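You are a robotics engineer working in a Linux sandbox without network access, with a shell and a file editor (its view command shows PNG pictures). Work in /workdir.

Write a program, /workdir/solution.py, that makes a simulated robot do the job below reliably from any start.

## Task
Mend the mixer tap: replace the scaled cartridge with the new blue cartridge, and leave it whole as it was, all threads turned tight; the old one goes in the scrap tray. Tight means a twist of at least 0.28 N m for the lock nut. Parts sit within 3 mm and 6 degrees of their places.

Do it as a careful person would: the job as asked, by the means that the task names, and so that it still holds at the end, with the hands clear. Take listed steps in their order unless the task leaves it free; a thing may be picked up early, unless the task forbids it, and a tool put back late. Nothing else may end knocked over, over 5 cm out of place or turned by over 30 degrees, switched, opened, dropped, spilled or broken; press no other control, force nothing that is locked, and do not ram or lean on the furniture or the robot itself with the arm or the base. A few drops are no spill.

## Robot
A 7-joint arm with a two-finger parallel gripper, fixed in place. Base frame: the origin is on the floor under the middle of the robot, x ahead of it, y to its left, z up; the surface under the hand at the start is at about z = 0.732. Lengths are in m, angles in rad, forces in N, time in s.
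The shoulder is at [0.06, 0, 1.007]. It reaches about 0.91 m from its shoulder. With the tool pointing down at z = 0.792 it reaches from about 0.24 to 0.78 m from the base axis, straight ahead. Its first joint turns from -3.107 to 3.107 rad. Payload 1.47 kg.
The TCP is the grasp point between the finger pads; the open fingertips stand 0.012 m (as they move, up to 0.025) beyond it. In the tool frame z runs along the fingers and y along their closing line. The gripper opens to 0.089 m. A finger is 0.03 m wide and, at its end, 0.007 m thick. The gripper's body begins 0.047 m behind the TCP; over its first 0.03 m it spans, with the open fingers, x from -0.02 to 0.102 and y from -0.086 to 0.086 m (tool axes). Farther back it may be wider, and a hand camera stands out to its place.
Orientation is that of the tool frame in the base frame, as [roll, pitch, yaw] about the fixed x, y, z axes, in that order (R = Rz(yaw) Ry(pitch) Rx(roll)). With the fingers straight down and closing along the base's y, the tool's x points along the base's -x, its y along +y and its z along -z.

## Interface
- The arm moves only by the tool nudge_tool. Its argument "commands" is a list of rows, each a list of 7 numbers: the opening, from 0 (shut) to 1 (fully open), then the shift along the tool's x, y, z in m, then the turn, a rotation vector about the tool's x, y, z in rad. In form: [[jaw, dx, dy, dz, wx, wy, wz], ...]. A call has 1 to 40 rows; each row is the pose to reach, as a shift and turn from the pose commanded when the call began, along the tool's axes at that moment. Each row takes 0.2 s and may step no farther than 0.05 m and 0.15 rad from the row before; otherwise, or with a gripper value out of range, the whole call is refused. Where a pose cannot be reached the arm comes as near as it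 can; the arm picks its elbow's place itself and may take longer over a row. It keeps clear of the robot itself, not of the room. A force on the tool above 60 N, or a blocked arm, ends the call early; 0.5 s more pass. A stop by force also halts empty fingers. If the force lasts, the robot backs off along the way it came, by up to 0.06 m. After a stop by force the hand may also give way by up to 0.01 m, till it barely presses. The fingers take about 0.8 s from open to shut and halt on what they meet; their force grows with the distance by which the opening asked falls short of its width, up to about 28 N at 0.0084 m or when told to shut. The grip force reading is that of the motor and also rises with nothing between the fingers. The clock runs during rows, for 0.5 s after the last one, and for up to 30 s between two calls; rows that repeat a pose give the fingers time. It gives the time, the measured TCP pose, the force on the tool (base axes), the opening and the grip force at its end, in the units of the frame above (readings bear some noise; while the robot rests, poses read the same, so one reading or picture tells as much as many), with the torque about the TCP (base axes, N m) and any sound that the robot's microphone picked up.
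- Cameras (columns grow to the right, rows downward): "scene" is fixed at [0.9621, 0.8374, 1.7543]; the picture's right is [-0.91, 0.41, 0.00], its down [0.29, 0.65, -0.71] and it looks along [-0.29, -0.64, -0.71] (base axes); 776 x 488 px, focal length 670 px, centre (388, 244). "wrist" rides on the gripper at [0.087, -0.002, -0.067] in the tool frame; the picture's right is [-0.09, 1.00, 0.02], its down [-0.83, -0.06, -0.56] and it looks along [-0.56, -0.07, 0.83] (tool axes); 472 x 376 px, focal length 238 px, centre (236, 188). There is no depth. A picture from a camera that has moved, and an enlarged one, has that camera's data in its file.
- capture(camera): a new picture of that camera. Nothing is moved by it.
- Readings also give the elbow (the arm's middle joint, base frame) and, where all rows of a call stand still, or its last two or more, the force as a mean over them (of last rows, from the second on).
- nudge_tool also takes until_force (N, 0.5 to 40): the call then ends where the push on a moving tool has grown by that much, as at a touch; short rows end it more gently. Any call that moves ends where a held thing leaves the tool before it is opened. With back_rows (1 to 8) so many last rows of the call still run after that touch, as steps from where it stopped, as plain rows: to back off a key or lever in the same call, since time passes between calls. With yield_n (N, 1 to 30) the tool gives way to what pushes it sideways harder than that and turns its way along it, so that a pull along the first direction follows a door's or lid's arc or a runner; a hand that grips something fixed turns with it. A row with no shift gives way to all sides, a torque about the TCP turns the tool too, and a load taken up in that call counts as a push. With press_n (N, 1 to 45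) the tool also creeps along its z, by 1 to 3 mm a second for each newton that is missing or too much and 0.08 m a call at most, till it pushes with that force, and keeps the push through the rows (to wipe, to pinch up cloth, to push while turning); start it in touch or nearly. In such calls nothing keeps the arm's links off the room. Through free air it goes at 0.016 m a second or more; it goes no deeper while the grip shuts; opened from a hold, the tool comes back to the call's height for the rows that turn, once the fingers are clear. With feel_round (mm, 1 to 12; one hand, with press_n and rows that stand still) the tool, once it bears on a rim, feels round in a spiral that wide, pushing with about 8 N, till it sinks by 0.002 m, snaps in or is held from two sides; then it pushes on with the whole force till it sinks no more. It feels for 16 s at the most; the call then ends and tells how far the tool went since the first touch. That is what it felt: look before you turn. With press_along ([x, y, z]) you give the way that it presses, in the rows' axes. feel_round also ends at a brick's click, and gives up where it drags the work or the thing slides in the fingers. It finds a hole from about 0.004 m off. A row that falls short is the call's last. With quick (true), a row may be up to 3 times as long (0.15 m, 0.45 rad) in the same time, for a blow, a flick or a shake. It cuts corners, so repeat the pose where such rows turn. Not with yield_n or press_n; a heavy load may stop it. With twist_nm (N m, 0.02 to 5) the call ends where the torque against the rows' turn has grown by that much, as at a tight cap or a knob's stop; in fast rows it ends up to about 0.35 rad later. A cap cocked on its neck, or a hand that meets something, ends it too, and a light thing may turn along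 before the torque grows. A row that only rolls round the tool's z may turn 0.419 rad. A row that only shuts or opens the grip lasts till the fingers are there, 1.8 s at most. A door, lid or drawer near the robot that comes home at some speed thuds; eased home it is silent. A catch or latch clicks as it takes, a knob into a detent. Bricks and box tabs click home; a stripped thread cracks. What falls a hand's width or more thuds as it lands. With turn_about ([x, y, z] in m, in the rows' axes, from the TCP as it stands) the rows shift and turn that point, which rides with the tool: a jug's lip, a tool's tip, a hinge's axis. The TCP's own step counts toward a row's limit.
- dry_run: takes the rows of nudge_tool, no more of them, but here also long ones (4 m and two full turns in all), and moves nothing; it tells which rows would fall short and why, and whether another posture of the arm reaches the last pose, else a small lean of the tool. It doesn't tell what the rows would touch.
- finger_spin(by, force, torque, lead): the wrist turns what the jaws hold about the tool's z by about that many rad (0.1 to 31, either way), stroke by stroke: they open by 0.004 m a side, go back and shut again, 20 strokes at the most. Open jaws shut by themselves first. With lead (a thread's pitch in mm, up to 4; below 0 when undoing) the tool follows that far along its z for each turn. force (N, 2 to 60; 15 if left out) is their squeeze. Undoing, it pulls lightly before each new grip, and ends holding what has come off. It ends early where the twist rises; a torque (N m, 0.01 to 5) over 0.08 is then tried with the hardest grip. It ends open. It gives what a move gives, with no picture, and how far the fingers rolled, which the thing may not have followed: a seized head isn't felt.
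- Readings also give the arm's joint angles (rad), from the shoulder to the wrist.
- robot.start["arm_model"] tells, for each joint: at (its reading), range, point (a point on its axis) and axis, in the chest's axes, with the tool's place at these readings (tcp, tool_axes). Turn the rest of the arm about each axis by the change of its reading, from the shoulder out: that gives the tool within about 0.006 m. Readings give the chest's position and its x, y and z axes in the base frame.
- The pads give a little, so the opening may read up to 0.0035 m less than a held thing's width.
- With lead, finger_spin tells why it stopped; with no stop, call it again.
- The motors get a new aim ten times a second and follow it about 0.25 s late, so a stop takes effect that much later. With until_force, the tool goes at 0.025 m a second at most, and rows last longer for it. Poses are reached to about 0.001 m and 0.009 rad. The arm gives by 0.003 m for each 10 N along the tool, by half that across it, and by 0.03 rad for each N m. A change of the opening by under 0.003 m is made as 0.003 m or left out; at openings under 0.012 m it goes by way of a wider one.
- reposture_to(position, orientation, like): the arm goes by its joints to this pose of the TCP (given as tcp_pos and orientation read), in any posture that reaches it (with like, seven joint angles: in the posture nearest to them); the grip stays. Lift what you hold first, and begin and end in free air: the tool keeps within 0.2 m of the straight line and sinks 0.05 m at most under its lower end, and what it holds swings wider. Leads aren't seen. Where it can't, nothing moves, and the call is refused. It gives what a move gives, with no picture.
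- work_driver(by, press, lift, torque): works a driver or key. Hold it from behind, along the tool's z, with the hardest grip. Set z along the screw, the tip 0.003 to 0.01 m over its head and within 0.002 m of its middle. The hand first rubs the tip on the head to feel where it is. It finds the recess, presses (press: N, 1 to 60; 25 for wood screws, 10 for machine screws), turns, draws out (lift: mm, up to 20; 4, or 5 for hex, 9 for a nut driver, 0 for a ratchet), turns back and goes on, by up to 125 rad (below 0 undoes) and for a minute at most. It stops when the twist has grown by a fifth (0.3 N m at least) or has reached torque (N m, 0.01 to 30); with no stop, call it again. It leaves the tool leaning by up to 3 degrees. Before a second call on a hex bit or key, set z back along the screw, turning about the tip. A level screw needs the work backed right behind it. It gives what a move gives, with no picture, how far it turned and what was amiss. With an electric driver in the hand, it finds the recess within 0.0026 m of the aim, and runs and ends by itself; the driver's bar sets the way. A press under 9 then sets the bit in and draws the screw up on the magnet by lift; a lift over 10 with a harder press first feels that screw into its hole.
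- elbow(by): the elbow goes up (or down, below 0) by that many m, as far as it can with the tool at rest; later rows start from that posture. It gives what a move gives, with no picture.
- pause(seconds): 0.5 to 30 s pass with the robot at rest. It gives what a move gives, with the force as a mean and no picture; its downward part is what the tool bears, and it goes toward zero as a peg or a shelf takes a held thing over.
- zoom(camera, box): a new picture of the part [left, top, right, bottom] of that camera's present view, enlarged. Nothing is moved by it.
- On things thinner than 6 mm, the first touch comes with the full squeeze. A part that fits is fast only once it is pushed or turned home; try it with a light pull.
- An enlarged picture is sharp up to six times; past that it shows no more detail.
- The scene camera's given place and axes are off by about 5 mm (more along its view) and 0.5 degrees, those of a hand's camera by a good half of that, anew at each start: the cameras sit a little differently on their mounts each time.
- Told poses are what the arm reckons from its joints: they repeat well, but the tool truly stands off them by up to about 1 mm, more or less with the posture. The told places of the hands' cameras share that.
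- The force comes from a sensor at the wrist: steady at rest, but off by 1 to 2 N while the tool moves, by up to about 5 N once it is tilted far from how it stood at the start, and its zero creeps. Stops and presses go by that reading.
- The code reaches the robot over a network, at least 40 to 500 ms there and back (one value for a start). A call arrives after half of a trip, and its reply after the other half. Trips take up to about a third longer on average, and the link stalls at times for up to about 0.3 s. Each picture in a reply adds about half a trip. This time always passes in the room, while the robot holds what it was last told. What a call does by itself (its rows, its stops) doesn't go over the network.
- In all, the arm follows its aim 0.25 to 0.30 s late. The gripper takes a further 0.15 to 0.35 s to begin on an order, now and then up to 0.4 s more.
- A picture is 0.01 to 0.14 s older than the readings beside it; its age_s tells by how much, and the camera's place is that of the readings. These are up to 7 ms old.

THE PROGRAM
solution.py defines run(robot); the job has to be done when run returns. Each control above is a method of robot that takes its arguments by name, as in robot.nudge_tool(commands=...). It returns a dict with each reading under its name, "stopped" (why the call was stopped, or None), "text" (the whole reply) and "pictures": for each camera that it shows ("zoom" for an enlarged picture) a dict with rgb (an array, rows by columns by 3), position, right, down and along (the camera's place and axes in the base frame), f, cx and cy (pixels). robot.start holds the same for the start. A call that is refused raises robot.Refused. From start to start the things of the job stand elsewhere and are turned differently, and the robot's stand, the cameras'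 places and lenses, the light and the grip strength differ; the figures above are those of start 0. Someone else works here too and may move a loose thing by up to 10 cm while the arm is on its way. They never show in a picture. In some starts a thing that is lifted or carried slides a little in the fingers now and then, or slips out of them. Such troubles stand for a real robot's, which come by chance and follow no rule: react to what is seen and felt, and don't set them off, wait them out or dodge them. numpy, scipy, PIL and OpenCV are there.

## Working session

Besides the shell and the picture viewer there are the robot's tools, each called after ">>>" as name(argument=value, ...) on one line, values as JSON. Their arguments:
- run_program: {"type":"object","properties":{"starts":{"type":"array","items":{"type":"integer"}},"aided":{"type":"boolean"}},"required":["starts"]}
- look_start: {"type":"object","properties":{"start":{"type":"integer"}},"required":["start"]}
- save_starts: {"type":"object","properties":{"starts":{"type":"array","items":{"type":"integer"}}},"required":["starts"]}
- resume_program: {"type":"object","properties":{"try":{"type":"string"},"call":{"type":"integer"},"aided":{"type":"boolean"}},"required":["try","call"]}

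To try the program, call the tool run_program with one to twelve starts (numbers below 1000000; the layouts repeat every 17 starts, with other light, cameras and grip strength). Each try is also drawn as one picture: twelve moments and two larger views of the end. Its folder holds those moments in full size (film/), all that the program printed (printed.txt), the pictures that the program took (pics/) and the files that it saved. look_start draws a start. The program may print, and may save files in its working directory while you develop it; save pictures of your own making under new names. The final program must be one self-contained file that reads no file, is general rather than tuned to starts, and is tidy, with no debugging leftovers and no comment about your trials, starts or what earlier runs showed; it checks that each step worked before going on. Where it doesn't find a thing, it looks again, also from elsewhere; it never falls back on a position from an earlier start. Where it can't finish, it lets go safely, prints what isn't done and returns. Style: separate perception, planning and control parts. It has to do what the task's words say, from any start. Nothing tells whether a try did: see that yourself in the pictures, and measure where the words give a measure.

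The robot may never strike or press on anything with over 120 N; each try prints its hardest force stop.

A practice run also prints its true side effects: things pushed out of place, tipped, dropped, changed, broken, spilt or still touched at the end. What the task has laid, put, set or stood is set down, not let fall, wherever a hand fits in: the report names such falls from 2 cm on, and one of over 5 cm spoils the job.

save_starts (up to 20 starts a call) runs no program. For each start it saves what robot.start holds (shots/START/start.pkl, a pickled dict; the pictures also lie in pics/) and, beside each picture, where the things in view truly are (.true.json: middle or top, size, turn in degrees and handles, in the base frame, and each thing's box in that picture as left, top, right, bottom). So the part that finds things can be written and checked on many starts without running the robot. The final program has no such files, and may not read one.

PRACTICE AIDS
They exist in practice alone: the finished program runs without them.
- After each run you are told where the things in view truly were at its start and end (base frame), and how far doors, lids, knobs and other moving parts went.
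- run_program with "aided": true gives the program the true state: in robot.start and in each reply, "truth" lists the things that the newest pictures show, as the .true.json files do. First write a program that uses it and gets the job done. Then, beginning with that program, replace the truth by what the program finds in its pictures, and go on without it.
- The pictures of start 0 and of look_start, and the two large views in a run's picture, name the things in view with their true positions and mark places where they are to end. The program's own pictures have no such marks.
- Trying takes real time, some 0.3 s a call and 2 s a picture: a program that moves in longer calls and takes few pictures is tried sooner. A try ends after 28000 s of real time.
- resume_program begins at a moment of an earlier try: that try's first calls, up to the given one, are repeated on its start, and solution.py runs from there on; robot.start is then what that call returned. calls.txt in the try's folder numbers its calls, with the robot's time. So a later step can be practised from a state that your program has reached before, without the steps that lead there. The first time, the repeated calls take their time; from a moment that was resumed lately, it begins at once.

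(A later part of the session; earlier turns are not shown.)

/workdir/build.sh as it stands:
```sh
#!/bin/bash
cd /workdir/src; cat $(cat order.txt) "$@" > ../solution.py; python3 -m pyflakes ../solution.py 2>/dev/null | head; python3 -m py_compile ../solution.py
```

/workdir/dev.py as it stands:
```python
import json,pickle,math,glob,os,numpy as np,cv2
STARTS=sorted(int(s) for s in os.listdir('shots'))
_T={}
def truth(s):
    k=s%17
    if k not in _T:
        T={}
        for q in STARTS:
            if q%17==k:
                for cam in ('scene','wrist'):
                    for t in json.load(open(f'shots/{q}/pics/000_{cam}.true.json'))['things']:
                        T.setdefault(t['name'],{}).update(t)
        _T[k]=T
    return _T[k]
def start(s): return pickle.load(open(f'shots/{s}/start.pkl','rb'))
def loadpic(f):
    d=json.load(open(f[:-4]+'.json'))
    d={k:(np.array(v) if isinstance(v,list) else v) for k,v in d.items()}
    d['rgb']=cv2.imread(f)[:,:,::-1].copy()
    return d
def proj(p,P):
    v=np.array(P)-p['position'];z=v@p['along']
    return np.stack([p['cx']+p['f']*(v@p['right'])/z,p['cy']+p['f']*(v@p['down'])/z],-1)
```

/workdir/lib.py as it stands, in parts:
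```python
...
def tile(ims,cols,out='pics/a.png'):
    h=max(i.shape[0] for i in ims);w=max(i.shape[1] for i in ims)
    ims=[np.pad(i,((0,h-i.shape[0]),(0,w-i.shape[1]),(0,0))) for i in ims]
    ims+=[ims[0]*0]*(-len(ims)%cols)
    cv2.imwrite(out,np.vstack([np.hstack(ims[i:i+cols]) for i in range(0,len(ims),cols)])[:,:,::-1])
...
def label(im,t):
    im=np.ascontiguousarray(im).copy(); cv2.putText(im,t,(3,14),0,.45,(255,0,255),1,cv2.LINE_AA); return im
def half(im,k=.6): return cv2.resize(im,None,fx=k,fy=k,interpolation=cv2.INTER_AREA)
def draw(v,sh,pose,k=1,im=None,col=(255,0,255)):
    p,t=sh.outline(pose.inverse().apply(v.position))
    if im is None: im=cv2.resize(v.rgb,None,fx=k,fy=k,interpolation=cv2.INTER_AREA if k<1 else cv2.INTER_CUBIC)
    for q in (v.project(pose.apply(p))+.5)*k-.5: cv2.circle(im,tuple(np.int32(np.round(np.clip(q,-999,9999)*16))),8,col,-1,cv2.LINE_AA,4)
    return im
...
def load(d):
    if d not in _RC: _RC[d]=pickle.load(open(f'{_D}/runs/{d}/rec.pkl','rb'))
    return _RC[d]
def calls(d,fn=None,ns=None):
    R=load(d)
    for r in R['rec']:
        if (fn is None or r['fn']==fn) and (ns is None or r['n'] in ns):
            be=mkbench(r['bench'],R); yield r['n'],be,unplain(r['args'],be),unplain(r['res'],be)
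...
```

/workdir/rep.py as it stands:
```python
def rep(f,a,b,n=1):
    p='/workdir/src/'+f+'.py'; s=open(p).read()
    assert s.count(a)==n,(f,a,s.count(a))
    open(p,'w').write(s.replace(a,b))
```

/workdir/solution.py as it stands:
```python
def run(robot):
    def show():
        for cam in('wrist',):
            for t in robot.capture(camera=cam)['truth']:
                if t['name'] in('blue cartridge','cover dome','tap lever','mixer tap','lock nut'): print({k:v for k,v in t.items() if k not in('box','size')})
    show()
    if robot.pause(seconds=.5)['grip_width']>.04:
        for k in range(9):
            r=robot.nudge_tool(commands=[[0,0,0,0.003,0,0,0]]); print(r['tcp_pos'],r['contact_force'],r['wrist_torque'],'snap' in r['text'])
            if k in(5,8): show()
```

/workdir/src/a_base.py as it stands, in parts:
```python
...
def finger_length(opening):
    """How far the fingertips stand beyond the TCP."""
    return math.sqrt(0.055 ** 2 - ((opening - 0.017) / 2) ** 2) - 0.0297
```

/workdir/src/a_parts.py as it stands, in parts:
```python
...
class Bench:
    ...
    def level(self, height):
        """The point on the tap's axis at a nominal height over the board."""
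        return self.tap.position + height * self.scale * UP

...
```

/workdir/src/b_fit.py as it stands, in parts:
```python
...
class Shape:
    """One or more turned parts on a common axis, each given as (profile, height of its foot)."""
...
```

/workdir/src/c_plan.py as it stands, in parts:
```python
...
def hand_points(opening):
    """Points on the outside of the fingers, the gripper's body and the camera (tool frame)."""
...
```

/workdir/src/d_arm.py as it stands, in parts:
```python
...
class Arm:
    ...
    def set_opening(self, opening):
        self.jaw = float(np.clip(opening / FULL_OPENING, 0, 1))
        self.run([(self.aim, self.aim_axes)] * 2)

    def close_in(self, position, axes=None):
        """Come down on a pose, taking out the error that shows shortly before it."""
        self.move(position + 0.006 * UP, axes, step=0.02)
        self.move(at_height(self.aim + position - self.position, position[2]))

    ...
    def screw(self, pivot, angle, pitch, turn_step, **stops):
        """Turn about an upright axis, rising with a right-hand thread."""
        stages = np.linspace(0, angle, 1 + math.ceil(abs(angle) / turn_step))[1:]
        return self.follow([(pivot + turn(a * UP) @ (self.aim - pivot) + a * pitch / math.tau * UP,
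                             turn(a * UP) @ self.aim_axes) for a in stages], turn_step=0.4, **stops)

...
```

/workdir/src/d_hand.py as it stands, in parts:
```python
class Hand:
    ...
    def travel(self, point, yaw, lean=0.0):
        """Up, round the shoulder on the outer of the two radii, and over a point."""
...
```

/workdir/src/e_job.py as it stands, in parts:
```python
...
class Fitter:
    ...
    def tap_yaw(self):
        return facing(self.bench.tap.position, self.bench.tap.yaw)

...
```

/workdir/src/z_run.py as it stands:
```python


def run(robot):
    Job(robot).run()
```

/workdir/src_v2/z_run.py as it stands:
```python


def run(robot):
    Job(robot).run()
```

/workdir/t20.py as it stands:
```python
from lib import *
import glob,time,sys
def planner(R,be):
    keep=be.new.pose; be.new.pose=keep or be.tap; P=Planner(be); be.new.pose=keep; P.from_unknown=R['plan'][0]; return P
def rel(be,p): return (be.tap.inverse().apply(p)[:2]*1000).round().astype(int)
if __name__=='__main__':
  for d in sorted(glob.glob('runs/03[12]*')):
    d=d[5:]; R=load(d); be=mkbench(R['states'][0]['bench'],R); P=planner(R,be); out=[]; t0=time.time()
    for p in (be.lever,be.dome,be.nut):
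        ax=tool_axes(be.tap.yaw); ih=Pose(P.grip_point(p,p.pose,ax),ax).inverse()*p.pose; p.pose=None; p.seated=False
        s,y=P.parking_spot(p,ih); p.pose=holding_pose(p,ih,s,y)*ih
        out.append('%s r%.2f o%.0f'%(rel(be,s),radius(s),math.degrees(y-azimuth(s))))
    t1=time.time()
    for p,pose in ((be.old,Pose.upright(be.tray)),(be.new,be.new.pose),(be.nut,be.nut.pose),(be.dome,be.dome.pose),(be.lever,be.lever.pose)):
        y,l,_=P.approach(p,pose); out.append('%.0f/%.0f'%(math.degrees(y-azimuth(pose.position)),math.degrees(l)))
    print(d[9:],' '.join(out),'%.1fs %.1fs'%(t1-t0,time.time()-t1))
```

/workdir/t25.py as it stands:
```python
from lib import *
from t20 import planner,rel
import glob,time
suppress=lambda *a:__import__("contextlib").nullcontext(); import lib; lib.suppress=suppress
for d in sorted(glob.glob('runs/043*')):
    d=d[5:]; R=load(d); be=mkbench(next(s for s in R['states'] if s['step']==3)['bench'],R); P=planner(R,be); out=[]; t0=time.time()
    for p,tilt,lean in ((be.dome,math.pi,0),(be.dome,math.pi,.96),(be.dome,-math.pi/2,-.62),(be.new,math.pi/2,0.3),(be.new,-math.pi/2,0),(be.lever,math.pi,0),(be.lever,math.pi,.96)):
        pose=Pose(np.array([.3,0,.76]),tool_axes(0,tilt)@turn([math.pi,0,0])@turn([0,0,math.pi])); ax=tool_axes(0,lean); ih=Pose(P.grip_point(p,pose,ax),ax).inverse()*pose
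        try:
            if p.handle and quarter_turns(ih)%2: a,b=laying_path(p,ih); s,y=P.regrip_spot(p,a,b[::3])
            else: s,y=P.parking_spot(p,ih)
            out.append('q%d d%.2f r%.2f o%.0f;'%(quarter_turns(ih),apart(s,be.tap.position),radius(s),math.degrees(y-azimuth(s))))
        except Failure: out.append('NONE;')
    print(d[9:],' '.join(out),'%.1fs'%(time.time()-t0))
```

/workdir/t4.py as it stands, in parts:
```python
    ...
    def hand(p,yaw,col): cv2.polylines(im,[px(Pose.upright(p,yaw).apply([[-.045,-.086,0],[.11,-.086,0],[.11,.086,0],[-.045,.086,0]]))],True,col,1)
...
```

```bash
cd /workdir && python3 - <<'E'
from rep import rep
rep('c_plan', "FINGER_GAP = 0.018                      # the opening beyond a part's width, coming and going\n", "")
rep('c_plan', "hand_points(2 * part.radius + FINGER_GAP + 0.006)", "hand_points(part.open_width + 0.01)")
rep('c_plan', "hand_points(2 * part.radius + FINGER_GAP)", "hand_points(part.open_width)")
rep('d_hand', "2 * part.radius + FINGER_GAP", "part.open_width", 2)
rep('e_job', "part.grip_width + FINGER_GAP", "part.open_width", 2)
rep('e_job', '''        width = bench.dome.grip_width
        self.hand.travel(bench.tap.position, self.tap_yaw() - back / 2)
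        arm.set_opening(width + FINGER_GAP)
        arm.close_in(bench.level(RIM - 0.018) + finger_length(width) * UP)
        arm.set_opening(0)
        arm.screw(bench.tap.position, back, 0.0, 0.03)
        arm.set_opening(width + FINGER_GAP)
''', '''        self.hand.travel(bench.tap.position, self.tap_yaw() - back / 2)
        arm.set_opening(bench.dome.open_width)
        arm.close_in(bench.level(RIM - 0.018) + finger_length(bench.dome.grip_width) * UP)
        arm.set_opening(0)
        arm.screw(bench.tap.position, back, 0.0, 0.03)
        arm.set_opening(bench.dome.open_width)
''')
rep('a_parts', '''    def middle(self, pose):
''', '''    @property
    def open_width(self):
        """The opening at which the fingers pass round it."""
        return 2 * self.radius + 0.012

    def middle(self, pose):
''')
rep('c_plan', "distance < 0.55", "distance < 0.5")
E
grep -n "FINGER_GAP" src/*.py *.py | grep -v solution.py; ./build.sh z_run.py; cat lib.py; python3 t20.py 2>&1 | tail -20
```

```text
e.py:61:        arm.set_opening(width + FINGER_GAP)
e.py:65:        arm.set_opening(width + FINGER_GAP)
t31.py:7:hand=hand_points(2*part.radius+FINGER_GAP); out=[]
import os,pickle
from dev import *
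_D=os.path.dirname(os.path.abspath(__file__))
for _f in open(_D+'/src/order.txt').read().split():
    exec(compile(open(f'{_D}/src/{_f}').read(),_f,'exec'))
np.set_printoptions(precision=4,suppress=True,linewidth=200)
def mkview(d):
    v=View.__new__(View); v.__dict__.update(d)
    if v.rgb.ndim<3: v.rgb=cv2.imdecode(v.rgb,1)
    return v
def tile(ims,cols,out='pics/a.png'):
    h=max(i.shape[0] for i in ims);w=max(i.shape[1] for i in ims)
    ims=[np.pad(i,((0,h-i.shape[0]),(0,w-i.shape[1]),(0,0))) for i in ims]
    ims+=[ims[0]*0]*(-len(ims)%cols)
    cv2.imwrite(out,np.vstack([np.hstack(ims[i:i+cols]) for i in range(0,len(ims),cols)])[:,:,::-1])
def recs(d):
    R=pickle.load(open(f'{_D}/runs/{d}/rec.pkl','rb'))
    for r in R['rec']: r['view']=mkview(r['view']); r['guess']=Pose(*r['guess']); r['run']=d
    return R['rec']
def label(im,t):
    im=np.ascontiguousarray(im).copy(); cv2.putText(im,t,(3,14),0,.45,(255,0,255),1,cv2.LINE_AA); return im
def half(im,k=.6): return cv2.resize(im,None,fx=k,fy=k,interpolation=cv2.INTER_AREA)
def draw(v,sh,pose,k=1,im=None,col=(255,0,255)):
    p,t=sh.outline(pose.inverse().apply(v.position))
    if im is None: im=cv2.resize(v.rgb,None,fx=k,fy=k,interpolation=cv2.INTER_AREA if k<1 else cv2.INTER_CUBIC)
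    for q in (v.project(pose.apply(p))+.5)*k-.5: cv2.circle(im,tuple(np.int32(np.round(np.clip(q,-999,9999)*16))),8,col,-1,cv2.LINE_AA,4)
    return im
def unplain(x,bench=None):
    if isinstance(x,tuple) and x and isinstance(x[0],str):
        if x[0]=='View': return mkview(dict(x[1]))
        if x[0]=='Pose': return Pose(x[1].copy(),x[2].copy())
        if x[0]=='Part': return next(p for p in bench.parts if p.name==x[1])
    if isinstance(x,list): return [unplain(y,bench) for y in x]
    return x
def mkbench(b,R):
    g=TableMap.__new__(TableMap); g.__dict__.update(R['ground'])
    be=Bench(unplain(b['tap']),b['scale'],g); be.tray=b['tray']
    for p,(pose,se,a,t) in zip(be.parts,b['parts']): p.pose,p.seated,p.astray,p.turned=unplain(pose),se,a,t
    return be
_RC={}
def load(d):
    if d not in _RC: _RC[d]=pickle.load(open(f'{_D}/runs/{d}/rec.pkl','rb'))
    return _RC[d]
def calls(d,fn=None,ns=None):
    R=load(d)
    for r in R['rec']:
        if (fn is None or r['fn']==fn) and (ns is None or r['n'] in ns):
            be=mkbench(r['bench'],R); yield r['n'],be,unplain(r['args'],be),unplain(r['res'],be)
def show(p): return 'None' if p is None else '%.1f %.1f %.1f tilt %.1f yaw %.1f'%(*p.position*1000,math.degrees(p.tilt),math.degrees(p.yaw))
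def picfile(d,n):
    import glob
    ns=[int(l.split()[0]) for l in open(f'{_D}/runs/{d}/calls.txt') if l.split()[-1] in('zoom','capture')]
    fs=sorted((f for f in glob.glob(f'{_D}/runs/{d}/pics/*.png') if '/000_' not in f),key=lambda f:int(os.path.basename(f).split('_')[0]))
    return fs[ns.index(n)-len(ns)]
def pic(d,n): return cv2.imread(picfile(d,n))[:,:,::-1].copy()
0 [-121  -43] r0.66 o-90 [-27 118] r0.48 o-22 [146  70] r0.53 o90 0/0 0/0 90/0 -30/0 -90/0 5.0s 1.2s
200 [141  84] r0.63 o90 [-95  45] r0.61 o-90 [-316   56] r0.62 o0 0/0 0/0 0/0 105/0 90/0 3.4s 1.2s
202 [-119  -26] r0.60 o-90 [  21 -112] r0.66 o0 [-87 -96] r0.66 o0 0/0 0/0 0/0 0/0 -90/0 5.7s 1.2s
205 [-123  -60] r0.68 o45 [233  73] r0.64 o0 [139  74] r0.60 o90 0/0 0/5 75/0 0/0 45/0 4.0s 1.2s
208 [-104  -74] r0.64 o-90 [-111   46] r0.52 o112 [128  62] r0.58 o90 0/0 0/0 90/0 105/0 -90/0 4.3s 1.1s
211 [136  78] r0.61 o90 [-136  -62] r0.68 o0 [-42  89] r0.54 o-22 0/0 0/0 -30/0 0/0 90/0 4.7s 1.2s
300 [-110  -90] r0.66 o90 [  80 -123] r0.66 o0 [229  30] r0.53 o0 0/0 0/0 0/0 0/0 90/0 6.9s 1.2s
301 [-108  -69] r0.67 o-90 [-116   38] r0.56 o112 [168  54] r0.61 o90 0/0 0/0 90/0 120/0 -90/0 3.5s 1.1s
302 [134  88] r0.62 o90 [-94  55] r0.60 o-90 [-314   49] r0.63 o23 0/0 0/0 0/0 -90/0 90/0 3.0s 1.2s
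303 [-123  -57] r0.68 o-90 [159 -84] r0.67 o45 [198  38] r0.56 o-22 0/0 0/0 -30/0 15/0 -90/0 4.8s 1.2s
304 [-109  -51] r0.62 o-90 [  24 -111] r0.66 o0 [129 -88] r0.64 o45 0/0 0/0 0/0 0/0 -90/0 6.0s 1.2s
305 [-109  -43] r0.68 o-68 [-108   50] r0.58 o112 [188  66] r0.64 o22 0/0 0/10 30/0 105/0 -68/0 3.7s 1.3s
306 [-121  -46] r0.66 o-90 [-28 115] r0.48 o-22 [216  50] r0.56 o22 0/0 0/0 15/0 -15/0 -90/0 5.0s 1.2s
307 [-95 -56] r0.68 o-90 [227  81] r0.63 o0 [131  66] r0.60 o90 0/0 0/5 90/0 0/0 -90/0 4.0s 1.2s
309 [162  75] r0.56 o90 [ -35 -126] r0.66 o0 [  73 -115] r0.68 o-22 0/0 0/0 0/0 0/0 90/0 6.3s 1.2s
310 [-99 -67] r0.64 o-90 [-100   62] r0.51 o90 [133  67] r0.58 o90 0/0 0/0 90/0 90/0 -90/0 5.2s 1.2s
311 [134 115] r0.62 o-112 [-316   37] r0.60 o22 [189 139] r0.63 o-112 0/0 0/0 -120/0 0/0 -112/0 4.0s 1.2s
```

```bash
cd /workdir && cat src/x_dev.py src/x_drop.py src/x_p.py mk.sh mkres.py st.py ev.py lg.py
```

```text
import pickle, traceback, sys, copy
np.set_printoptions(precision=4,suppress=True,linewidth=200)
NAMES={'lever':'tap lever','dome':'cover dome','nut':'lock nut','old cartridge':'scaled cartridge','new cartridge':'blue cartridge'}
class Spy:
    def __init__(s,robot):
        s.r=robot; s.start=robot.start; s.Refused=robot.Refused; s.truth={}; s.log=open('log.txt','w'); s.n=0; s.rec=[]; s.states=[]; s.job=None
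    def __getattr__(s,name):
        def call(**kw):
            rep=getattr(s.r,name)(**kw); s.n+=1
            for t in rep.get('truth') or []: s.truth.setdefault(t['name'],{}).update(t,n=s.n)
            f=sys._getframe(1); st=[]
            while f and f.f_code.co_name!='<module>':
                if f.f_code.co_name not in('run','follow','move','go','w'): st.append(f.f_code.co_name)
                f=f.f_back
            skip=('t','tcp_pos','orientation','contact_force','wrist_torque','grip_width','gripper_force','joint angles','elbow','chest position','chest axes',"joints allow a turn about the tool's z of",'truth','mean force','stops so far')
            ex=' | '.join(l[:110] for l in rep['text'].split('\n') if l.split(':')[0] not in skip) if name not in('capture','zoom') else ''
            print(s.n,name[:5],'<'.join(st[:4]),'t',rep.get('t'),'p',rep.get('tcp_pos'),'F',rep.get('contact_force'),'T',rep.get('wrist_torque'),'w',rep.get('grip_width'),'e',(rep.get('elbow') or [0,0,0])[2],ex,'J',rep.get('joint angles'),file=s.log,flush=True)
            return rep
        return call
    def note(s,*a): print('#',s.n,*[x if isinstance(x,str) else np.round(x,4) for x in a],file=s.log,flush=True)
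def plain(x):
    if isinstance(x,View): return ('View',dict(x.__dict__,rgb=cv2.imencode('.png',x.rgb)[1]))
    if isinstance(x,Pose): return ('Pose',x.position.copy(),x.axes.copy())
    if isinstance(x,Part): return ('Part',x.name)
    if isinstance(x,list): return [plain(y) for y in x]
    return x
def bench_state(b): return dict(home=plain(Pose.upright(b.tap.position,b.first_yaw)),tap=plain(b.tap),scale=b.scale,tray=b.tray,parts=[(plain(p.pose),p.seated,p.astray,p.turned) for p in b.parts])
def instrument(spy):
    def hook(cls,name,after,before=None):
        f=getattr(cls,name)
        def w(self,*a,**k):
            b=before(self,*a) if before else None
            r=f(self,*a,**k); after(self,r,b,*a); return r
        setattr(cls,name,w)
    sc=[]
    global fit_pose
    fp=fit_pose
    def fit_pose(*a,**k):
        r=fp(*a,**k); sc.append(r[1]); return r
    def show(p): return 'None' if p is None else '%.1f %.1f %.1f tilt %.1f yaw %.1f'%(*p.position*1000,math.degrees(p.tilt),math.degrees(p.yaw))
    for name in('in_hand','resting','candidates','any_way_up','tap'):
        def after(self,r,b,*a,name=name):
            spy.rec.append(dict(n=spy.n,fn=name,args=[plain(x) for x in a],res=plain(r),bench=b))
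            part=next((x for x in a if isinstance(x,Part)),None); t=spy.truth.get(NAMES[part.name]) if part else None; ex=''
            if t and t['n']==spy.n: ex='TRUE %s tilt %s'%(t['centre'],t['tilt'])
            spy.note(name,part.name if part else '',' ; '.join(map(show,r[:3])) if isinstance(r,list) else show(r),'sc',' '.join('%d'%(x*100) for x in (sorted(sc)[::-1][:4] if name!='tap' else (max(sc[:2]),max(sc[2:]+[0])))),ex); sc.clear()
        hook(Finder,name,after,lambda self,*a:bench_state(self.bench))
    hook(Fitter,'feel_top',lambda s,r,b,part,*a:spy.note('TOP',part.name,r*1000))
    hook(Fitter,'enter',lambda s,r,b,*a:spy.note('CONTACT',s.hand.held.name,(s.hand.held_pose.position-s.bench.seat(s.hand.held).position)*1000,math.degrees(s.hand.held_pose.tilt)))
    hook(Fitter,'tighten_nut',lambda s,r,b:spy.note('TWIST',s.arm.torque[2]))
    hook(Planner,'approach',lambda s,r,b,part,pose,*a:spy.note('approach',part.name,np.degrees([r[0]-azimuth(pose.position),r[1],r[2][2,1]]).round()))
    hook(Planner,'free_spot',lambda s,r,b,part,pose,*a:spy.note('spot',part.name,(s.bench.tap.inverse().apply(r[0])*1000).round(),'r',radius(r[0]),np.degrees([r[1]-azimuth(r[0]),pose.tilt]).round()))
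    def mis(s,*a):
        e=sys.exc_info()[1]; spy.note('MISHAP',str(e)); print(spy.n,'mishap:',e,s.hand.held.name if s.hand.held else '')
    def state(s,*a):
        spy.states.append(dict(n=spy.n,bench=bench_state(s.bench),held=plain(s.hand.held),in_hand=plain(s.hand.in_hand),arm={k:copy.deepcopy(v) for k,v in s.arm.__dict__.items() if k not in('robot','reply')},mount=s.scout.eyes.mount_error,mount0=(s.scout.eyes.mount_position,s.scout.eyes.mount_axes),step=spy.step)); spy.note('STATE',spy.step)
    hook(Fitter,'back_out',lambda s,*a:state(s),mis)
    def nxt(s,*a): spy.step+=1; state(s)
    spy.step=-1
    hook(Fitter,'transfer',lambda *a:0,nxt)
def finish(spy,job):
    f=job.fitter
    pickle.dump(dict(rec=spy.rec,states=spy.states,ground=job.scout.bench and job.scout.bench.ground.__dict__,plan=f and (f.planner.from_unknown,f.planner.from_board),pics=spy.start['pictures']),open('rec.pkl','wb'))
def run(robot):
    spy=Spy(robot); instrument(spy); job=Job(spy)
    try: job.run()
    except Exception: print(traceback.format_exc()[-700:])
    finally: finish(spy,job)

DROP_P=0.35
def inject(spy,job):
    rng=np.random.default_rng(int(abs(spy.start['pictures']['scene']['rgb'].sum()))%100000+SEED)
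    S=dict(left=None,n=0,step=None)
    run0=Arm.run; grip0=Hand.grip
    def grip(self,part):
        grip0(self,part)
        if sys._getframe(1).f_code.co_name!='take': return
        if S['step']!=spy.step: S['step']=spy.step; S['n']=0
        S['n']+=1
        S['left']=rng.uniform(0.02,0.40) if S['n']<=NDROP and rng.random()<DROP_P else None
    Hand.grip=grip
    def run(self,poses,**stops):
        names=[]; f=sys._getframe(1)
        while f: names.append(f.f_code.co_name); f=f.f_back
        if self.gripping and S['left'] is not None and not stops and not {'slide','relax','screw','waggle'}&set(names):
            here=self.aim
            for k,(p,_) in enumerate(poses):
                S['left']-=np.linalg.norm(p-here); here=p
                if S['left']<0:
                    S['left']=None; part=job.scout.hand.held; poses=poses[:k+2]; w=(self.opening+0.012)/0.089
                    rows=[[self.jaw if i<k-1 else w,*(self.aim_axes.T@(p-self.aim)),*Rotation.from_matrix(self.aim_axes.T@a).as_rotvec()] for i,(p,a) in enumerate(poses+poses[-1:]*3)]
                    self.reply=self.robot.nudge_tool(commands=np.array(rows[:40]).tolist())
                    self.aim,self.aim_axes=poses[-1]
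                    spy.capture(camera='scene'); spy.capture(camera='wrist'); t=spy.truth.get(NAMES[part.name]); T=job.scout.bench.tap.inverse()
                    spy.note('DROP',part.name,(T.apply(job.scout.hand.held_pose.position)*1000).round(),'->',(T.apply(t['centre'])*1000).round() if t and t['n']>=spy.n-1 else 'unseen','tilt',str(t and t['tilt']))
                    return run0(self,[(self.aim+0.03*UP,self.aim_axes)]*3)
        return run0(self,poses,**stops)
    Arm.run=run
SEED,NDROP=0,1
def run(robot):
    spy=Spy(robot); instrument(spy); job=Job(spy); inject(spy,job)
    global print
    p0=print
    def print(*a,**k):
        if 'slipped' not in str(a) or k: p0(*a,**k)
    try: job.run()
    except Exception: print(traceback.format_exc()[-700:])
    finally: finish(spy,job)

def prelude(job,spy):
    f=job.fitter; part=next(p for p in f.bench.parts if p.astray)
    f.transfer(part,lambda:(f.hold_well(0.14),f.park()))
    job.scout.track_tap()
    raise KeyError
python3 mkres.py "$@" >/dev/null; cat src/x_p.py >> solution.py
# usage: mkres.py RUN[:step|@n][:nsteps] ...  -> solution.py that resumes (chooses the state by tcp position)
import sys,pickle,zlib,base64,subprocess
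subprocess.run(['./build.sh','x_dev.py'])
out=[]
for a in sys.argv[1:]:
    d,s,k=(a.split(':')+['9'])[:3]
    R=pickle.load(open(f'runs/{d}/rec.pkl','rb'))
    st=next(x for x in R['states'] if (x['n']==int(s[1:]) if s[0]=='@' else x['step']==int(s)))
    out.append(dict(st=st,ground=R['ground'],plan=R['plan'],k=int(k),shape=R['pics']['wrist']))
    out[-1]['shape']['rgb']=out[-1]['shape']['rgb']*0
    print(d,'call',st['n'])
blob=base64.b64encode(zlib.compress(pickle.dumps(out))).decode()
open('solution.py','a').write('''
BLOB=%r
def run(robot):
    import zlib,base64
    S=min(pickle.loads(zlib.decompress(base64.b64decode(BLOB))),key=lambda s:np.linalg.norm(s['st']['arm']['aim']-robot.start.get('tcp_pos',0)) if 0 else 0) if 0 else None
    rep=robot.pause(seconds=0.5)
    S=min(pickle.loads(zlib.decompress(base64.b64decode(BLOB))),key=lambda s:np.linalg.norm(s['st']['arm']['aim']-rep['tcp_pos']))
    st=S['st']; spy=Spy(robot); spy.start=dict(rep,pictures=dict(wrist=S['shape'],scene=S['shape'])); spy.n=st['n']+1; instrument(spy); spy.step=st['step']-1
    job=Job(spy); job.arm.__dict__.update(st['arm']); sc=job.scout
    sc.eyes.mount_error=st['mount']; sc.eyes.mount_position,sc.eyes.mount_axes=st['mount0']
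    P=lambda x:None if x is None else Pose(x[1],x[2])
    g=TableMap.__new__(TableMap); g.__dict__.update(S['ground']); b=st['bench']
    be=sc.bench=Bench(P(b.get('home',b['tap'])),b['scale'],g); be.tray=b['tray']; be.tap=P(b['tap'])
    for p,(pose,se,a,t) in zip(be.parts,b['parts']): p.pose,p.seated,p.astray,p.turned=P(pose),se,a,t
    sc.hand,sc.finder=Hand(job.arm,be),Finder(be)
    sc.hand.held=st['held'] and next(p for p in be.parts if p.name==st['held'][1]); sc.hand.in_hand=P(st['in_hand'])
    keep=be.new.pose; be.new.pose=keep or be.tap; job.fitter=Fitter(sc); be.new.pose=keep
    job.fitter.planner.from_unknown=S["plan"][0]
    job.get_ready=lambda:0; steps=job.steps(); first=[steps[st['step']:st['step']+S['k']]]
    job.steps=lambda:first.pop() if first else steps
    if S['k']<9:
        tr=job.fitter.transfer; left=[S['k']]
        def transfer(*a):
            tr(*a); left[0]-=1
            if not left[0]: sc.track_tap(); raise Failure('test over')
        job.fitter.transfer=transfer
    try:
        if 'prelude' in globals(): prelude(job,spy)
        job.run()
    except Exception: print(traceback.format_exc()[-700:] if sys.exc_info()[1].args else "prelude over")
    finally: finish(spy,job)
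'''%blob)
import sys,glob,re,numpy as np
for d in sorted(sum((glob.glob(f'runs/{a}*') for a in sys.argv[1:]),[])):
    L=open(d+'/log.txt').read().split('\n'); taps=[];tops=[];F=0;ex=[];el=9
    for i,l in enumerate(L):
        w=l.split()
        if not w: continue
        if w[0]=='#':
            if w[2]=='tap' and w[3]!='None': taps.append([float(w[3]),float(w[4]),float(w[9])])
            if w[2]=='TOP': tops.append(w[3][:3]+'%.1f'%float(w[-1]))
            if w[2]=='TWIST': tops.append('T'+w[3])
            if 'None' in w: ex.append(f'{w[1]}:{w[2]}-{w[3]}')
            if w[2]=='any_way_up' and int(w[1])>50 and 'None' not in w: ex.append(f"{w[1]}:FOUND {w[3]} z{w[w.index('tilt')-1]} tilt{w[w.index('tilt')+1]}")
        else:
            m=re.search(r' F (\[.*?\]) T .* e (\S+)',l)
            if m: F=max(F,np.linalg.norm(eval(m[1]))); el=min(el,float(m[2]))
            if 'out of reach' in l or 'blocked' in l or 'crack' in l: ex.append(w[0]+':'+l.split(' e ')[1][7:50])
    t=np.array(taps)-taps[0] if taps else []
    print(d[5:],'F%.0f el%.2f'%(F,el),'tap',' '.join('%.0f/%.0f'%(np.hypot(*x[:2]),x[2]) for x in t[1:]),'|',' '.join(tops),'|','; '.join(ex[:12]))
import sys,re
d=sys.argv[1]; a,b=(int(sys.argv[2]),int(sys.argv[3])) if len(sys.argv)>3 else (0,9999)
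for l in open(f'runs/{d}/log.txt'):
    w=l.split(); n=int(w[1] if w[0]=='#' else w[0])
    if not a<=n<=b: continue
    if w[0]=='#':
        if w[2]=='STATE': continue
        s=' '.join(w[1:]); s=re.sub(r' ; .* sc',' sc',s); s=re.sub(r'(\d+)\.\d\b',r'\1',s); s=re.sub(r'sc (\d+)( \d+)*',r's\1',s)
        s=re.sub(r'TRUE \[(.*)\]',lambda m:'T '+' '.join('%.0f'%(float(x)*1000) for x in m[1].split(',')),s)
        for x,y in (('tilt ','t'),('yaw ','y'),('candidates','cand'),('any_way_up','any'),('resting','rest'),('in_hand','ih'),(' lever',''),(' dome',''),(' nut',''),(' cartridge','')): s=s.replace(x,y)
        print(s)
    else:
        m=re.search(r' F (\[.*?\]) T .* w (\S+) e (\S+) ?(.*?)(?:J \[.*)?$',l)
        if m and (max(map(abs,eval(m[1])))>5 or 'reach' in m[4] and w[1]!='elbow' or 'block' in m[4] or float(m[3])<1.05 or 'grip<' in w[2]): print(n,' ','<'.join(w[2].split('<')[:2]),m[1],m[2],m[3],m[4][:50] if 'mean' not in m[4][:10] else '')
import sys,re
d,a,b=sys.argv[1],int(sys.argv[2]),int(sys.argv[3]); thr=float(sys.argv[4]) if len(sys.argv)>4 else 0
for l in open(f'runs/{d}/log.txt'):
    n=int(l.split()[1] if l[0]=='#' else l.split()[0])
    if not a<=n<=b: continue
    if l[0]=='#':
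        if not thr: print(l.strip())
        continue
    m=re.match(r'(\d+) (\w+) (\S+) t (\S+) p (.*) F (.*) T (.*) w (\S+) e (\S+) ?(.*?)(?:J \[.*)?$',l)
    if m[5]=='None': continue
    p,F,T=eval(m[5]),eval(m[6]),eval(m[7])
    if max(map(abs,F))<thr and 'heard' not in l and 'reach' not in m[10]: continue
    print(n,'<'.join(m[3].split('<')[:2]),*[f'{x*1000:.1f}' for x in p],'F',*[round(x) for x in F],'Tz',T[2],'w',round(float(m[8])*1000,1),m[10].replace('the force on the tool changed by as much as was asked','force')[:40] if 'mean force' not in m[10][:12] else '')
```

```bash
cd /workdir && grep STATE runs/052_start343/log.txt | tr '\n' ' '; echo; grep STATE runs/052_start352/log.txt | tr '\n' ' '; echo; grep MISHAP runs/052_start352/log.txt; python3 t25.py | tail -12
```

```text
# 44 STATE 0 # 68 STATE 0 # 86 STATE 0 # 98 STATE 0 # 108 STATE 0 # 120 STATE 0 # 132 STATE 0 # 144 STATE 0 
# 43 STATE 0 # 73 STATE 1 # 105 STATE 2 # 193 STATE 3 # 250 STATE 4 # 311 STATE 5 # 390 STATE 6 # 398 STATE 6 # 416 STATE 6 # 426 STATE 6 # 436 STATE 6 # 506 STATE 7 # 524 STATE 7 
# 396 MISHAP the dome is not where it was
# 414 MISHAP the fingers did not get round the dome
# 424 MISHAP the fingers did not get round the dome
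# 434 MISHAP the fingers did not get round the dome
# 522 MISHAP a part slipped out of the fingers
320 q2 d0.37 r0.48 o-135; NONE; q0 d0.37 r0.49 o-135; q1 d0.25 r0.69 o-45; q-1 d0.24 r0.62 o90; q2 d0.14 r0.68 o68; q1 d0.49 r0.50 o90; 7.9s
321 q2 d0.17 r0.63 o-90; q1 d0.21 r0.66 o-90; q0 d0.17 r0.63 o-90; q1 d0.16 r0.65 o-90; q-1 d0.17 r0.66 o90; q2 d0.14 r0.63 o-90; q1 d0.09 r0.60 o-90; 7.9s
322 q2 d0.34 r0.63 o90; NONE; q0 d0.36 r0.64 o90; q1 d0.42 r0.65 o90; q-1 d0.40 r0.65 o-90; q2 d0.34 r0.63 o90; q1 d0.45 r0.67 o-112; 6.5s
323 q2 d0.36 r0.67 o-68; q1 d0.25 r0.64 o90; q0 d0.37 r0.67 o-68; q1 d0.19 r0.67 o-68; q-1 d0.20 r0.66 o90; q2 d0.13 r0.66 o68; q1 d0.10 r0.69 o-112; 7.3s
324 q2 d0.40 r0.47 o-112; q1 d0.25 r0.64 o90; q0 d0.21 r0.61 o68; q1 d0.39 r0.46 o-135; q-1 d0.39 r0.46 o45; q2 d0.40 r0.47 o-112; q1 d0.48 r0.45 o68; 5.9s
326 q2 d0.16 r0.68 o68; q1 d0.42 r0.59 o-112; q0 d0.16 r0.68 o68; q1 d0.21 r0.69 o-68; q-1 d0.21 r0.69 o112; q2 d0.29 r0.58 o-90; q1 d0.17 r0.56 o90; 8.0s
327 q2 d0.42 r0.43 o-90; NONE; q0 d0.42 r0.43 o-90; q1 d0.19 r0.71 o-68; q-1 d0.25 r0.69 o-112; q2 d0.15 r0.68 o68; q1 d0.13 r0.70 o-112; 5.6s
328 q2 d0.40 r0.62 o90; NONE; q0 d0.42 r0.63 o90; q1 d0.39 r0.64 o90; q-1 d0.39 r0.64 o-90; q2 d0.40 r0.62 o90; q1 d0.49 r0.60 o-90; 6.3s
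329 q2 d0.38 r0.58 o90; NONE; q0 d0.35 r0.57 o90; q1 d0.28 r0.56 o-112; q-1 d0.27 r0.55 o68; q2 d0.29 r0.57 o90; q1 d0.16 r0.62 o90; 5.6s
330 q2 d0.39 r0.48 o-112; NONE; q0 d0.39 r0.48 o-112; q1 d0.39 r0.48 o-135; q-1 d0.35 r0.49 o22; q2 d0.37 r0.49 o-135; q1 d0.48 r0.48 o90; 7.2s
331 q2 d0.17 r0.68 o-68; q1 d0.28 r0.60 o68; q0 d0.17 r0.68 o-68; q1 d0.18 r0.66 o-68; q-1 d0.19 r0.64 o90; q2 d0.16 r0.68 o68; q1 d0.11 r0.70 o-112; 7.8s
332 q2 d0.38 r0.48 o-112; NONE; q0 d0.38 r0.48 o-135; q1 d0.38 r0.47 o-135; q-1 d0.32 r0.49 o0; q2 d0.21 r0.60 o68; q1 d0.15 r0.62 o90; 7.3s
```

```bash
cd /workdir && sed -i 's/distance < 0.5)/distance < 0.55)/' src/c_plan.py && grep -n "distance < 0.5" src/c_plan.py && python3 t25.py | tail -12
```

```text
171:        keep = (distance < 0.55) & (out > 0.42) & (self.clearance(spots, part) > part.radius)
320 q2 d0.37 r0.48 o-135; NONE; q0 d0.37 r0.49 o-135; q1 d0.25 r0.69 o-45; q-1 d0.24 r0.62 o90; q2 d0.14 r0.68 o68; q1 d0.49 r0.50 o90; 8.9s
321 q2 d0.17 r0.63 o-90; q1 d0.21 r0.66 o-90; q0 d0.17 r0.63 o-90; q1 d0.16 r0.65 o-90; q-1 d0.17 r0.66 o90; q2 d0.14 r0.63 o-90; q1 d0.09 r0.60 o-90; 8.3s
322 q2 d0.34 r0.63 o90; NONE; q0 d0.36 r0.64 o90; q1 d0.42 r0.65 o90; q-1 d0.40 r0.65 o-90; q2 d0.34 r0.63 o90; q1 d0.45 r0.67 o-112; 6.5s
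323 q2 d0.36 r0.67 o-68; q1 d0.25 r0.64 o90; q0 d0.37 r0.67 o-68; q1 d0.19 r0.67 o-68; q-1 d0.20 r0.66 o90; q2 d0.13 r0.66 o68; q1 d0.10 r0.69 o-112; 7.1s
324 q2 d0.40 r0.47 o-112; q1 d0.25 r0.64 o90; q0 d0.21 r0.61 o68; q1 d0.39 r0.46 o-135; q-1 d0.39 r0.46 o45; q2 d0.40 r0.47 o-112; q1 d0.48 r0.45 o68; 6.1s
326 q2 d0.16 r0.68 o68; q1 d0.42 r0.59 o-112; q0 d0.16 r0.68 o68; q1 d0.21 r0.69 o-68; q-1 d0.21 r0.69 o112; q2 d0.29 r0.58 o-90; q1 d0.17 r0.56 o90; 8.0s
327 q2 d0.42 r0.43 o-90; NONE; q0 d0.42 r0.43 o-90; q1 d0.19 r0.71 o-68; q-1 d0.25 r0.69 o-112; q2 d0.15 r0.68 o68; q1 d0.13 r0.70 o-112; 5.9s
328 q2 d0.40 r0.62 o90; NONE; q0 d0.42 r0.63 o90; q1 d0.39 r0.64 o90; q-1 d0.39 r0.64 o-90; q2 d0.40 r0.62 o90; q1 d0.55 r0.60 o-90; 6.6s
329 q2 d0.38 r0.58 o90; NONE; q0 d0.35 r0.57 o90; q1 d0.28 r0.56 o-112; q-1 d0.27 r0.55 o68; q2 d0.29 r0.57 o90; q1 d0.16 r0.62 o90; 5.9s
330 q2 d0.39 r0.48 o-112; NONE; q0 d0.39 r0.48 o-112; q1 d0.39 r0.48 o-135; q-1 d0.35 r0.49 o22; q2 d0.37 r0.49 o-135; q1 d0.48 r0.48 o90; 7.6s
331 q2 d0.17 r0.68 o-68; q1 d0.28 r0.60 o68; q0 d0.17 r0.68 o-68; q1 d0.18 r0.66 o-68; q-1 d0.19 r0.64 o90; q2 d0.16 r0.68 o68; q1 d0.11 r0.70 o-112; 8.2s
332 q2 d0.38 r0.48 o-112; NONE; q0 d0.38 r0.48 o-135; q1 d0.38 r0.47 o-135; q-1 d0.32 r0.49 o0; q2 d0.21 r0.60 o68; q1 d0.15 r0.62 o90; 8.3s
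```

```bash
cd /workdir && sed -i 's/distance < 0.55)/distance < 0.5)/' src/c_plan.py && sed 's/^suppress=.*//' t25.py > t25b.py && python3 t25b.py | cut -d';' -f1,2 & 
cd /workdir && mkdir -p /tmp/old && cp lib.py dev.py t20.py t25.py /tmp/old/ && ln -sfn /workdir/src_bak_054 /tmp/old/src && ln -sfn /workdir/runs /tmp/old/runs && cd /tmp/old && python3 t25.py | cut -d';' -f1,2; wait
```

```text
320 q2 d0.37 r0.48 o-135; q1 d0.22 r0.76 o135
321 q2 d0.17 r0.63 o-90; q1 d0.21 r0.66 o-90
322 q2 d0.34 r0.63 o90; q1 d0.37 r0.60 o-68
323 q2 d0.36 r0.67 o-68; q1 d0.25 r0.64 o90
324 q2 d0.40 r0.47 o-112; q1 d0.25 r0.64 o90
326 q2 d0.16 r0.68 o68; q1 d0.42 r0.59 o-112
327 q2 d0.42 r0.43 o-90; q1 d0.22 r0.78 o135
328 q2 d0.40 r0.62 o90; q1 d0.27 r0.60 o-90
329 q2 d0.38 r0.58 o90; q1 d0.26 r0.50 o45
330 q2 d0.39 r0.48 o-112; q1 d0.22 r0.76 o-135
331 q2 d0.17 r0.68 o-68; q1 d0.28 r0.60 o68
332 q2 d0.38 r0.48 o-112; q1 d0.33 r0.47 o0Traceback (most recent call last):
  File "/tmp/old/t25.py", line 1, in <module>
    from lib import *
  File "/tmp/old/lib.py", line 2, in <module>
    from dev import *
  File "/tmp/old/dev.py", line 2, in <module>
    STARTS=sorted(int(s) for s in os.listdir('shots'))
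                                  ~~~~~~~~~~^^^^^^^^^
FileNotFoundError: [Errno 2] No such file or directory: 'shots'
```

```bash
cd /workdir && python3 mkres.py 052_start343:@68:1 052_start352:@398:1; head -3 runs/052_start343/calls.txt
```

```text
052_start343 call 68
052_start352 call 398
1 6.6 s nudge_tool
2 7.6 s nudge_tool
3 7.9 s capture
```

>>> resume_program(try="052_start343", call=68, aided=true)

```text
start 343: the program ran to its end; ended at 314 s after 102 calls; force stops 0; side effects: none; picture: runs/055_start343/film.png
truly, at the start (base frame, m): blue cartridge middle [0.601, 0.42, 0.78], turned 77.0 degrees; cover dome middle [0.592, 0.123, 0.868], turned 175.0 degrees; tap lever middle [0.595, 0.158, 0.894], turned 175.0 degrees; scrap tray top [0.625, -0.054, 0.741], turned -34.0 degrees; mixer tap leaflet middle [0.366, 0.104, 0.86], turned 102.0 degrees
truly, at the end (base frame, m): blue cartridge middle [0.601, 0.42, 0.78], turned 77.0 degrees; cover dome middle [0.592, 0.123, 0.868], turned 175.0 degrees; tap lever middle [0.697, 0.219, 0.749], turned -18.0 degrees; scaled cartridge middle [0.592, 0.123, 0.854], turned 175.0 degrees; scrap tray top [0.625, -0.054, 0.741], turned -34.0 degrees; mixer tap middle [0.595, 0.156, 0.797], turned 175.0 degrees; green work board middle [0.627, 0.166, 0.732], turned 103.0 degrees; scrap tray middle [0.625, -0.054, 0.748], turned -34.0 degrees; mixer tap leaflet middle [0.366, 0.104, 0.86], turned 102.0 degrees
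85 mishap: the fingers did not get round the lever 
99 mishap: the fingers did not get round the lever 
111 mishap: the fingers did not get round the lever 
121 mishap: the fingers did not get round the lever 
133 mishap: the fingers did not get round the lever 
145 mishap: the fingers did not get round the lever 
159 mishap: the fingers did not get round the lever 
Stopped: the fingers did not get round the lever. Not done: take off the lever.
```

>>> resume_program(try="052_start352", call=398, aided=true)

```text
start 352: the program ran to its end; ended at 674 s after 74 calls; force stops 0; side effects: none; picture: runs/056_start352/film.png
truly, at the start (base frame, m): blue cartridge middle [0.046, 0.688, 0.791], turned 46.0 degrees; cover dome middle [0.274, 0.573, 0.878], turned -121.0 degrees; tap lever middle [0.244, 0.591, 0.904], turned -121.0 degrees; scrap tray top [0.459, 0.425, 0.753], turned 70.0 degrees; mixer tap leaflet middle [0.13, 0.393, 0.872], turned 145.0 degrees; scrap tray middle [0.459, 0.425, 0.76], turned 70.0 degrees; mixer tap middle [0.247, 0.59, 0.808], turned -121.0 degrees; green work board middle [0.288, 0.604, 0.744], turned 147.0 degrees
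truly, at the end (base frame, m): blue cartridge middle [0.274, 0.573, 0.865], turned 100.0 degrees; cover dome middle [0.274, 0.573, 0.878], turned 55.0 degrees; tap lever middle [0.439, 0.564, 0.762], turned 59.0 degrees; scaled cartridge middle [0.459, 0.425, 0.795], turned 137.0 degrees; scrap tray top [0.459, 0.425, 0.753], turned 70.0 degrees; mixer tap middle [0.246, 0.59, 0.808], turned -121.0 degrees; green work board middle [0.288, 0.604, 0.744], turned 147.0 degrees; mixer tap leaflet middle [0.13, 0.393, 0.872], turned 145.0 degrees; scrap tray middle [0.459, 0.425, 0.76], turned 70.0 degrees
Stopped: test over. Not done: push on the dome.
```

```bash
cd /workdir && python3 ev.py 055_start343 | cut -c1-170 | head -70; python3 t32.py 055_start343
```

```text
73 cand 685 185 752 t175 y-15 s61 T 697 219 749 t179
77 any 686 184 761 t178 y72 s57 T 697 219 749 t179
77 approach [56. 60. 0.]
82 rest 685 185 761 t178 y72 s70 T 697 219 749 t179
85 rest 685 185 760 t176 y73 s74 T 697 219 749 t179
85 MISHAP the fingers did not get round the
87 approach [57. 35. 0.]
94 rest 685 184 760 t176 y73 s58 T 697 219 749 t179
97 rest 685 184 757 t175 y72 s64 T 697 219 749 t179
99 rest 685 184 758 t175 y72 s62 T 697 219 749 t179
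99 MISHAP the fingers did not get round the
101 approach [56. 0. 0.]
106 rest 685 183 758 t175 y72 s67 T 697 219 749 t179
109 rest 686 184 760 t179 y72 s68 T 697 219 749 t179
111 rest 686 185 760 t179 y72 s66 T 697 219 749 t179
111 MISHAP the fingers did not get round the
113 approach [56. 60. 0.]
118 rest 686 185 760 t179 y72 s77 T 697 219 749 t179
121 rest 685 185 760 t177 y72 s77 T 697 219 749 t179
121 MISHAP the fingers did not get round the
123 approach [ 56. -25. 9.]
128 rest 685 184 761 t176 y72 s54 T 697 219 749 t179
131 rest 686 185 760 t179 y72 s61 T 697 219 749 t179
133 rest 686 185 760 t179 y72 s58 T 697 219 749 t179
133 MISHAP the fingers did not get round the
135 approach [85. 55. 0.]
140 rest 685 184 760 t179 y72 s70 T 697 219 749 t179
143 rest 686 185 758 t178 y72 s67 T 697 219 749 t179
145 rest 686 185 759 t176 y72 s67 T 697 219 749 t179
145 MISHAP the fingers did not get round the
147 approach [ 85. -35. 0.]
154 rest 686 183 759 t179 y72 s53 T 697 219 749 t179
157 rest 686 184 760 t179 y72 s59 T 697 219 749 t179
159 rest 686 185 761 t179 y72 s57 T 697 219 749 t179
159 MISHAP the fingers did not get round the
161 approach [28. 25. 0.]
166 rest 685 184 761 t179 y72 s62 T 697 219 749 t179
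169 rest 686 185 759 t179 y72 s60 T 697 219 749 t179
343 84 leve HIT tcp [ 63. -88. 113.] yaw -12 lean 60 room 6 goal -12 [-15. -71. -47.] [ 30.  -8. 124.] left 86 sc 0.99 F [1.3, 2.6, 1.8] T [-0.27, 0.08, -0.05] w 0.058 e 1.199 stopped in row 22: the force on the tool changed by as much as w
343 98 leve HIT tcp [ 66. -88.  51.] yaw -12 lean 35 room -3 goal -11 [-15. -71. -47.] [ 42. -10.  81.] left 25 sc 0.99 F [-0.1, 0.9, 1.1] T [-0.15, 0.0, 0.0] w 0.058 e 1.19 stopped in row 5: the force on the tool changed by as much as w
343 110 leve HIT tcp [ 70. -88.  46.] yaw -11 lean 0 room 0 goal -12 [-15. -29.  24.] [ 61. -56.  22.] left 21 sc 0.99 F [-0.4, -0.1, 1.2] T [0.03, 0.05, 0.0] w 0.058 e 1.1642 stopped in row 6: the force on the tool changed by as much as w
343 120 leve HIT tcp [ 64. -88. 113.] yaw -12 lean 60 room 6 goal -13 [-15. -71. -47.] [ 31.  -9. 124.] left 87 sc 0.99 F [1.5, 2.5, 1.7] T [-0.27, 0.04, -0.06] w 0.058 e 1.2049 stopped in row 22: the force on the tool changed by as much as w
343 132 leve HIT tcp [ 75. -88.  59.] yaw -7 lean -25 room 1 goal -8 [  0. -71. -47.] [104. -14.  90.] left 23 sc 0.99 F [0.8, -1.3, 1.2] T [0.2, 0.16, -0.05] w 0.058 e 1.1252 stopped in row 3: the force on the tool changed by as much as w
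343 144 leve HIT tcp [ 63. -90.  49.] yaw 17 lean 55 room 1 goal -12 [-15. -29.  24.] [ 65. -59.  23.] left 24 sc 0.99 F [-1.1, 1.4, 2.0] T [-0.29, -0.17, -0.05] w 0.058 e 1.0999 stopped in row 5: the force on the tool changed by as much as w
343 158 leve HIT tcp [ 76. -88.  53.] yaw 17 lean -35 room -6 goal -9 [ 15. -71. -47.] [92. -8. 82.] left 23 sc 0.99 F [1.0, -1.5, 1.0] T [0.2, 0.18, -0.06] w 0.058 e 1.12 stopped in row 4: the force on the tool changed by as much as w
343 168 leve HIT tcp [ 68. -87.  85.] yaw -40 lean 25 room 12 goal -7 [-50.   0. -77.] [  9. -37. 134.] left 56 sc 0.99 F [0.9, 0.8, 0.2] T [-0.06, 0.08, 0.0] w 0.058 e 1.224 stopped in row 28: the force on the tool changed by as much as w
```

```bash
cd /workdir && ls runs/055_start343/pics | head -60 | tr '\n' ' '; python3 - <<'E'
from lib import *
R=load('055_start343')
ims=[]
for n,be,args,res in calls('055_start343'):
    if isinstance(args[0],list):
        for v in args[0]: ims.append(label(draw(v,Shape([(args[1].profile,0.)],be.scale),res),str(n)))
    elif not isinstance(res,list) and res is not None: ims.append(label(draw(args[0],Shape([(args[1].profile,0.)],be.scale),res),str(n)))
tile([half(i,.7) for i in ims[:9]],3)
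E
```

```text
093_zoom.json 093_zoom.png 096_zoom.json 096_zoom.png 098_zoom.json 098_zoom.png 104_zoom.json 104_zoom.png 108_zoom.json 108_zoom.png 118_zoom.json 118_zoom.png 122_zoom.json 122_zoom.png 124_zoom.json 124_zoom.png 132_zoom.json 132_zoom.png 136_zoom.json 136_zoom.png 138_zoom.json 138_zoom.png 146_zoom.json 146_zoom.png 149_zoom.json 149_zoom.png 157_zoom.json 157_zoom.png 161_zoom.json 161_zoom.png 163_zoom.json 163_zoom.png 171_zoom.json 171_zoom.png 174_zoom.json 174_zoom.png 176_zoom.json 176_zoom.png 186_zoom.json 186_zoom.png 190_zoom.json 190_zoom.png 192_zoom.json 192_zoom.png 199_zoom.json 199_zoom.png 203_zoom.json 203_zoom.png 
```

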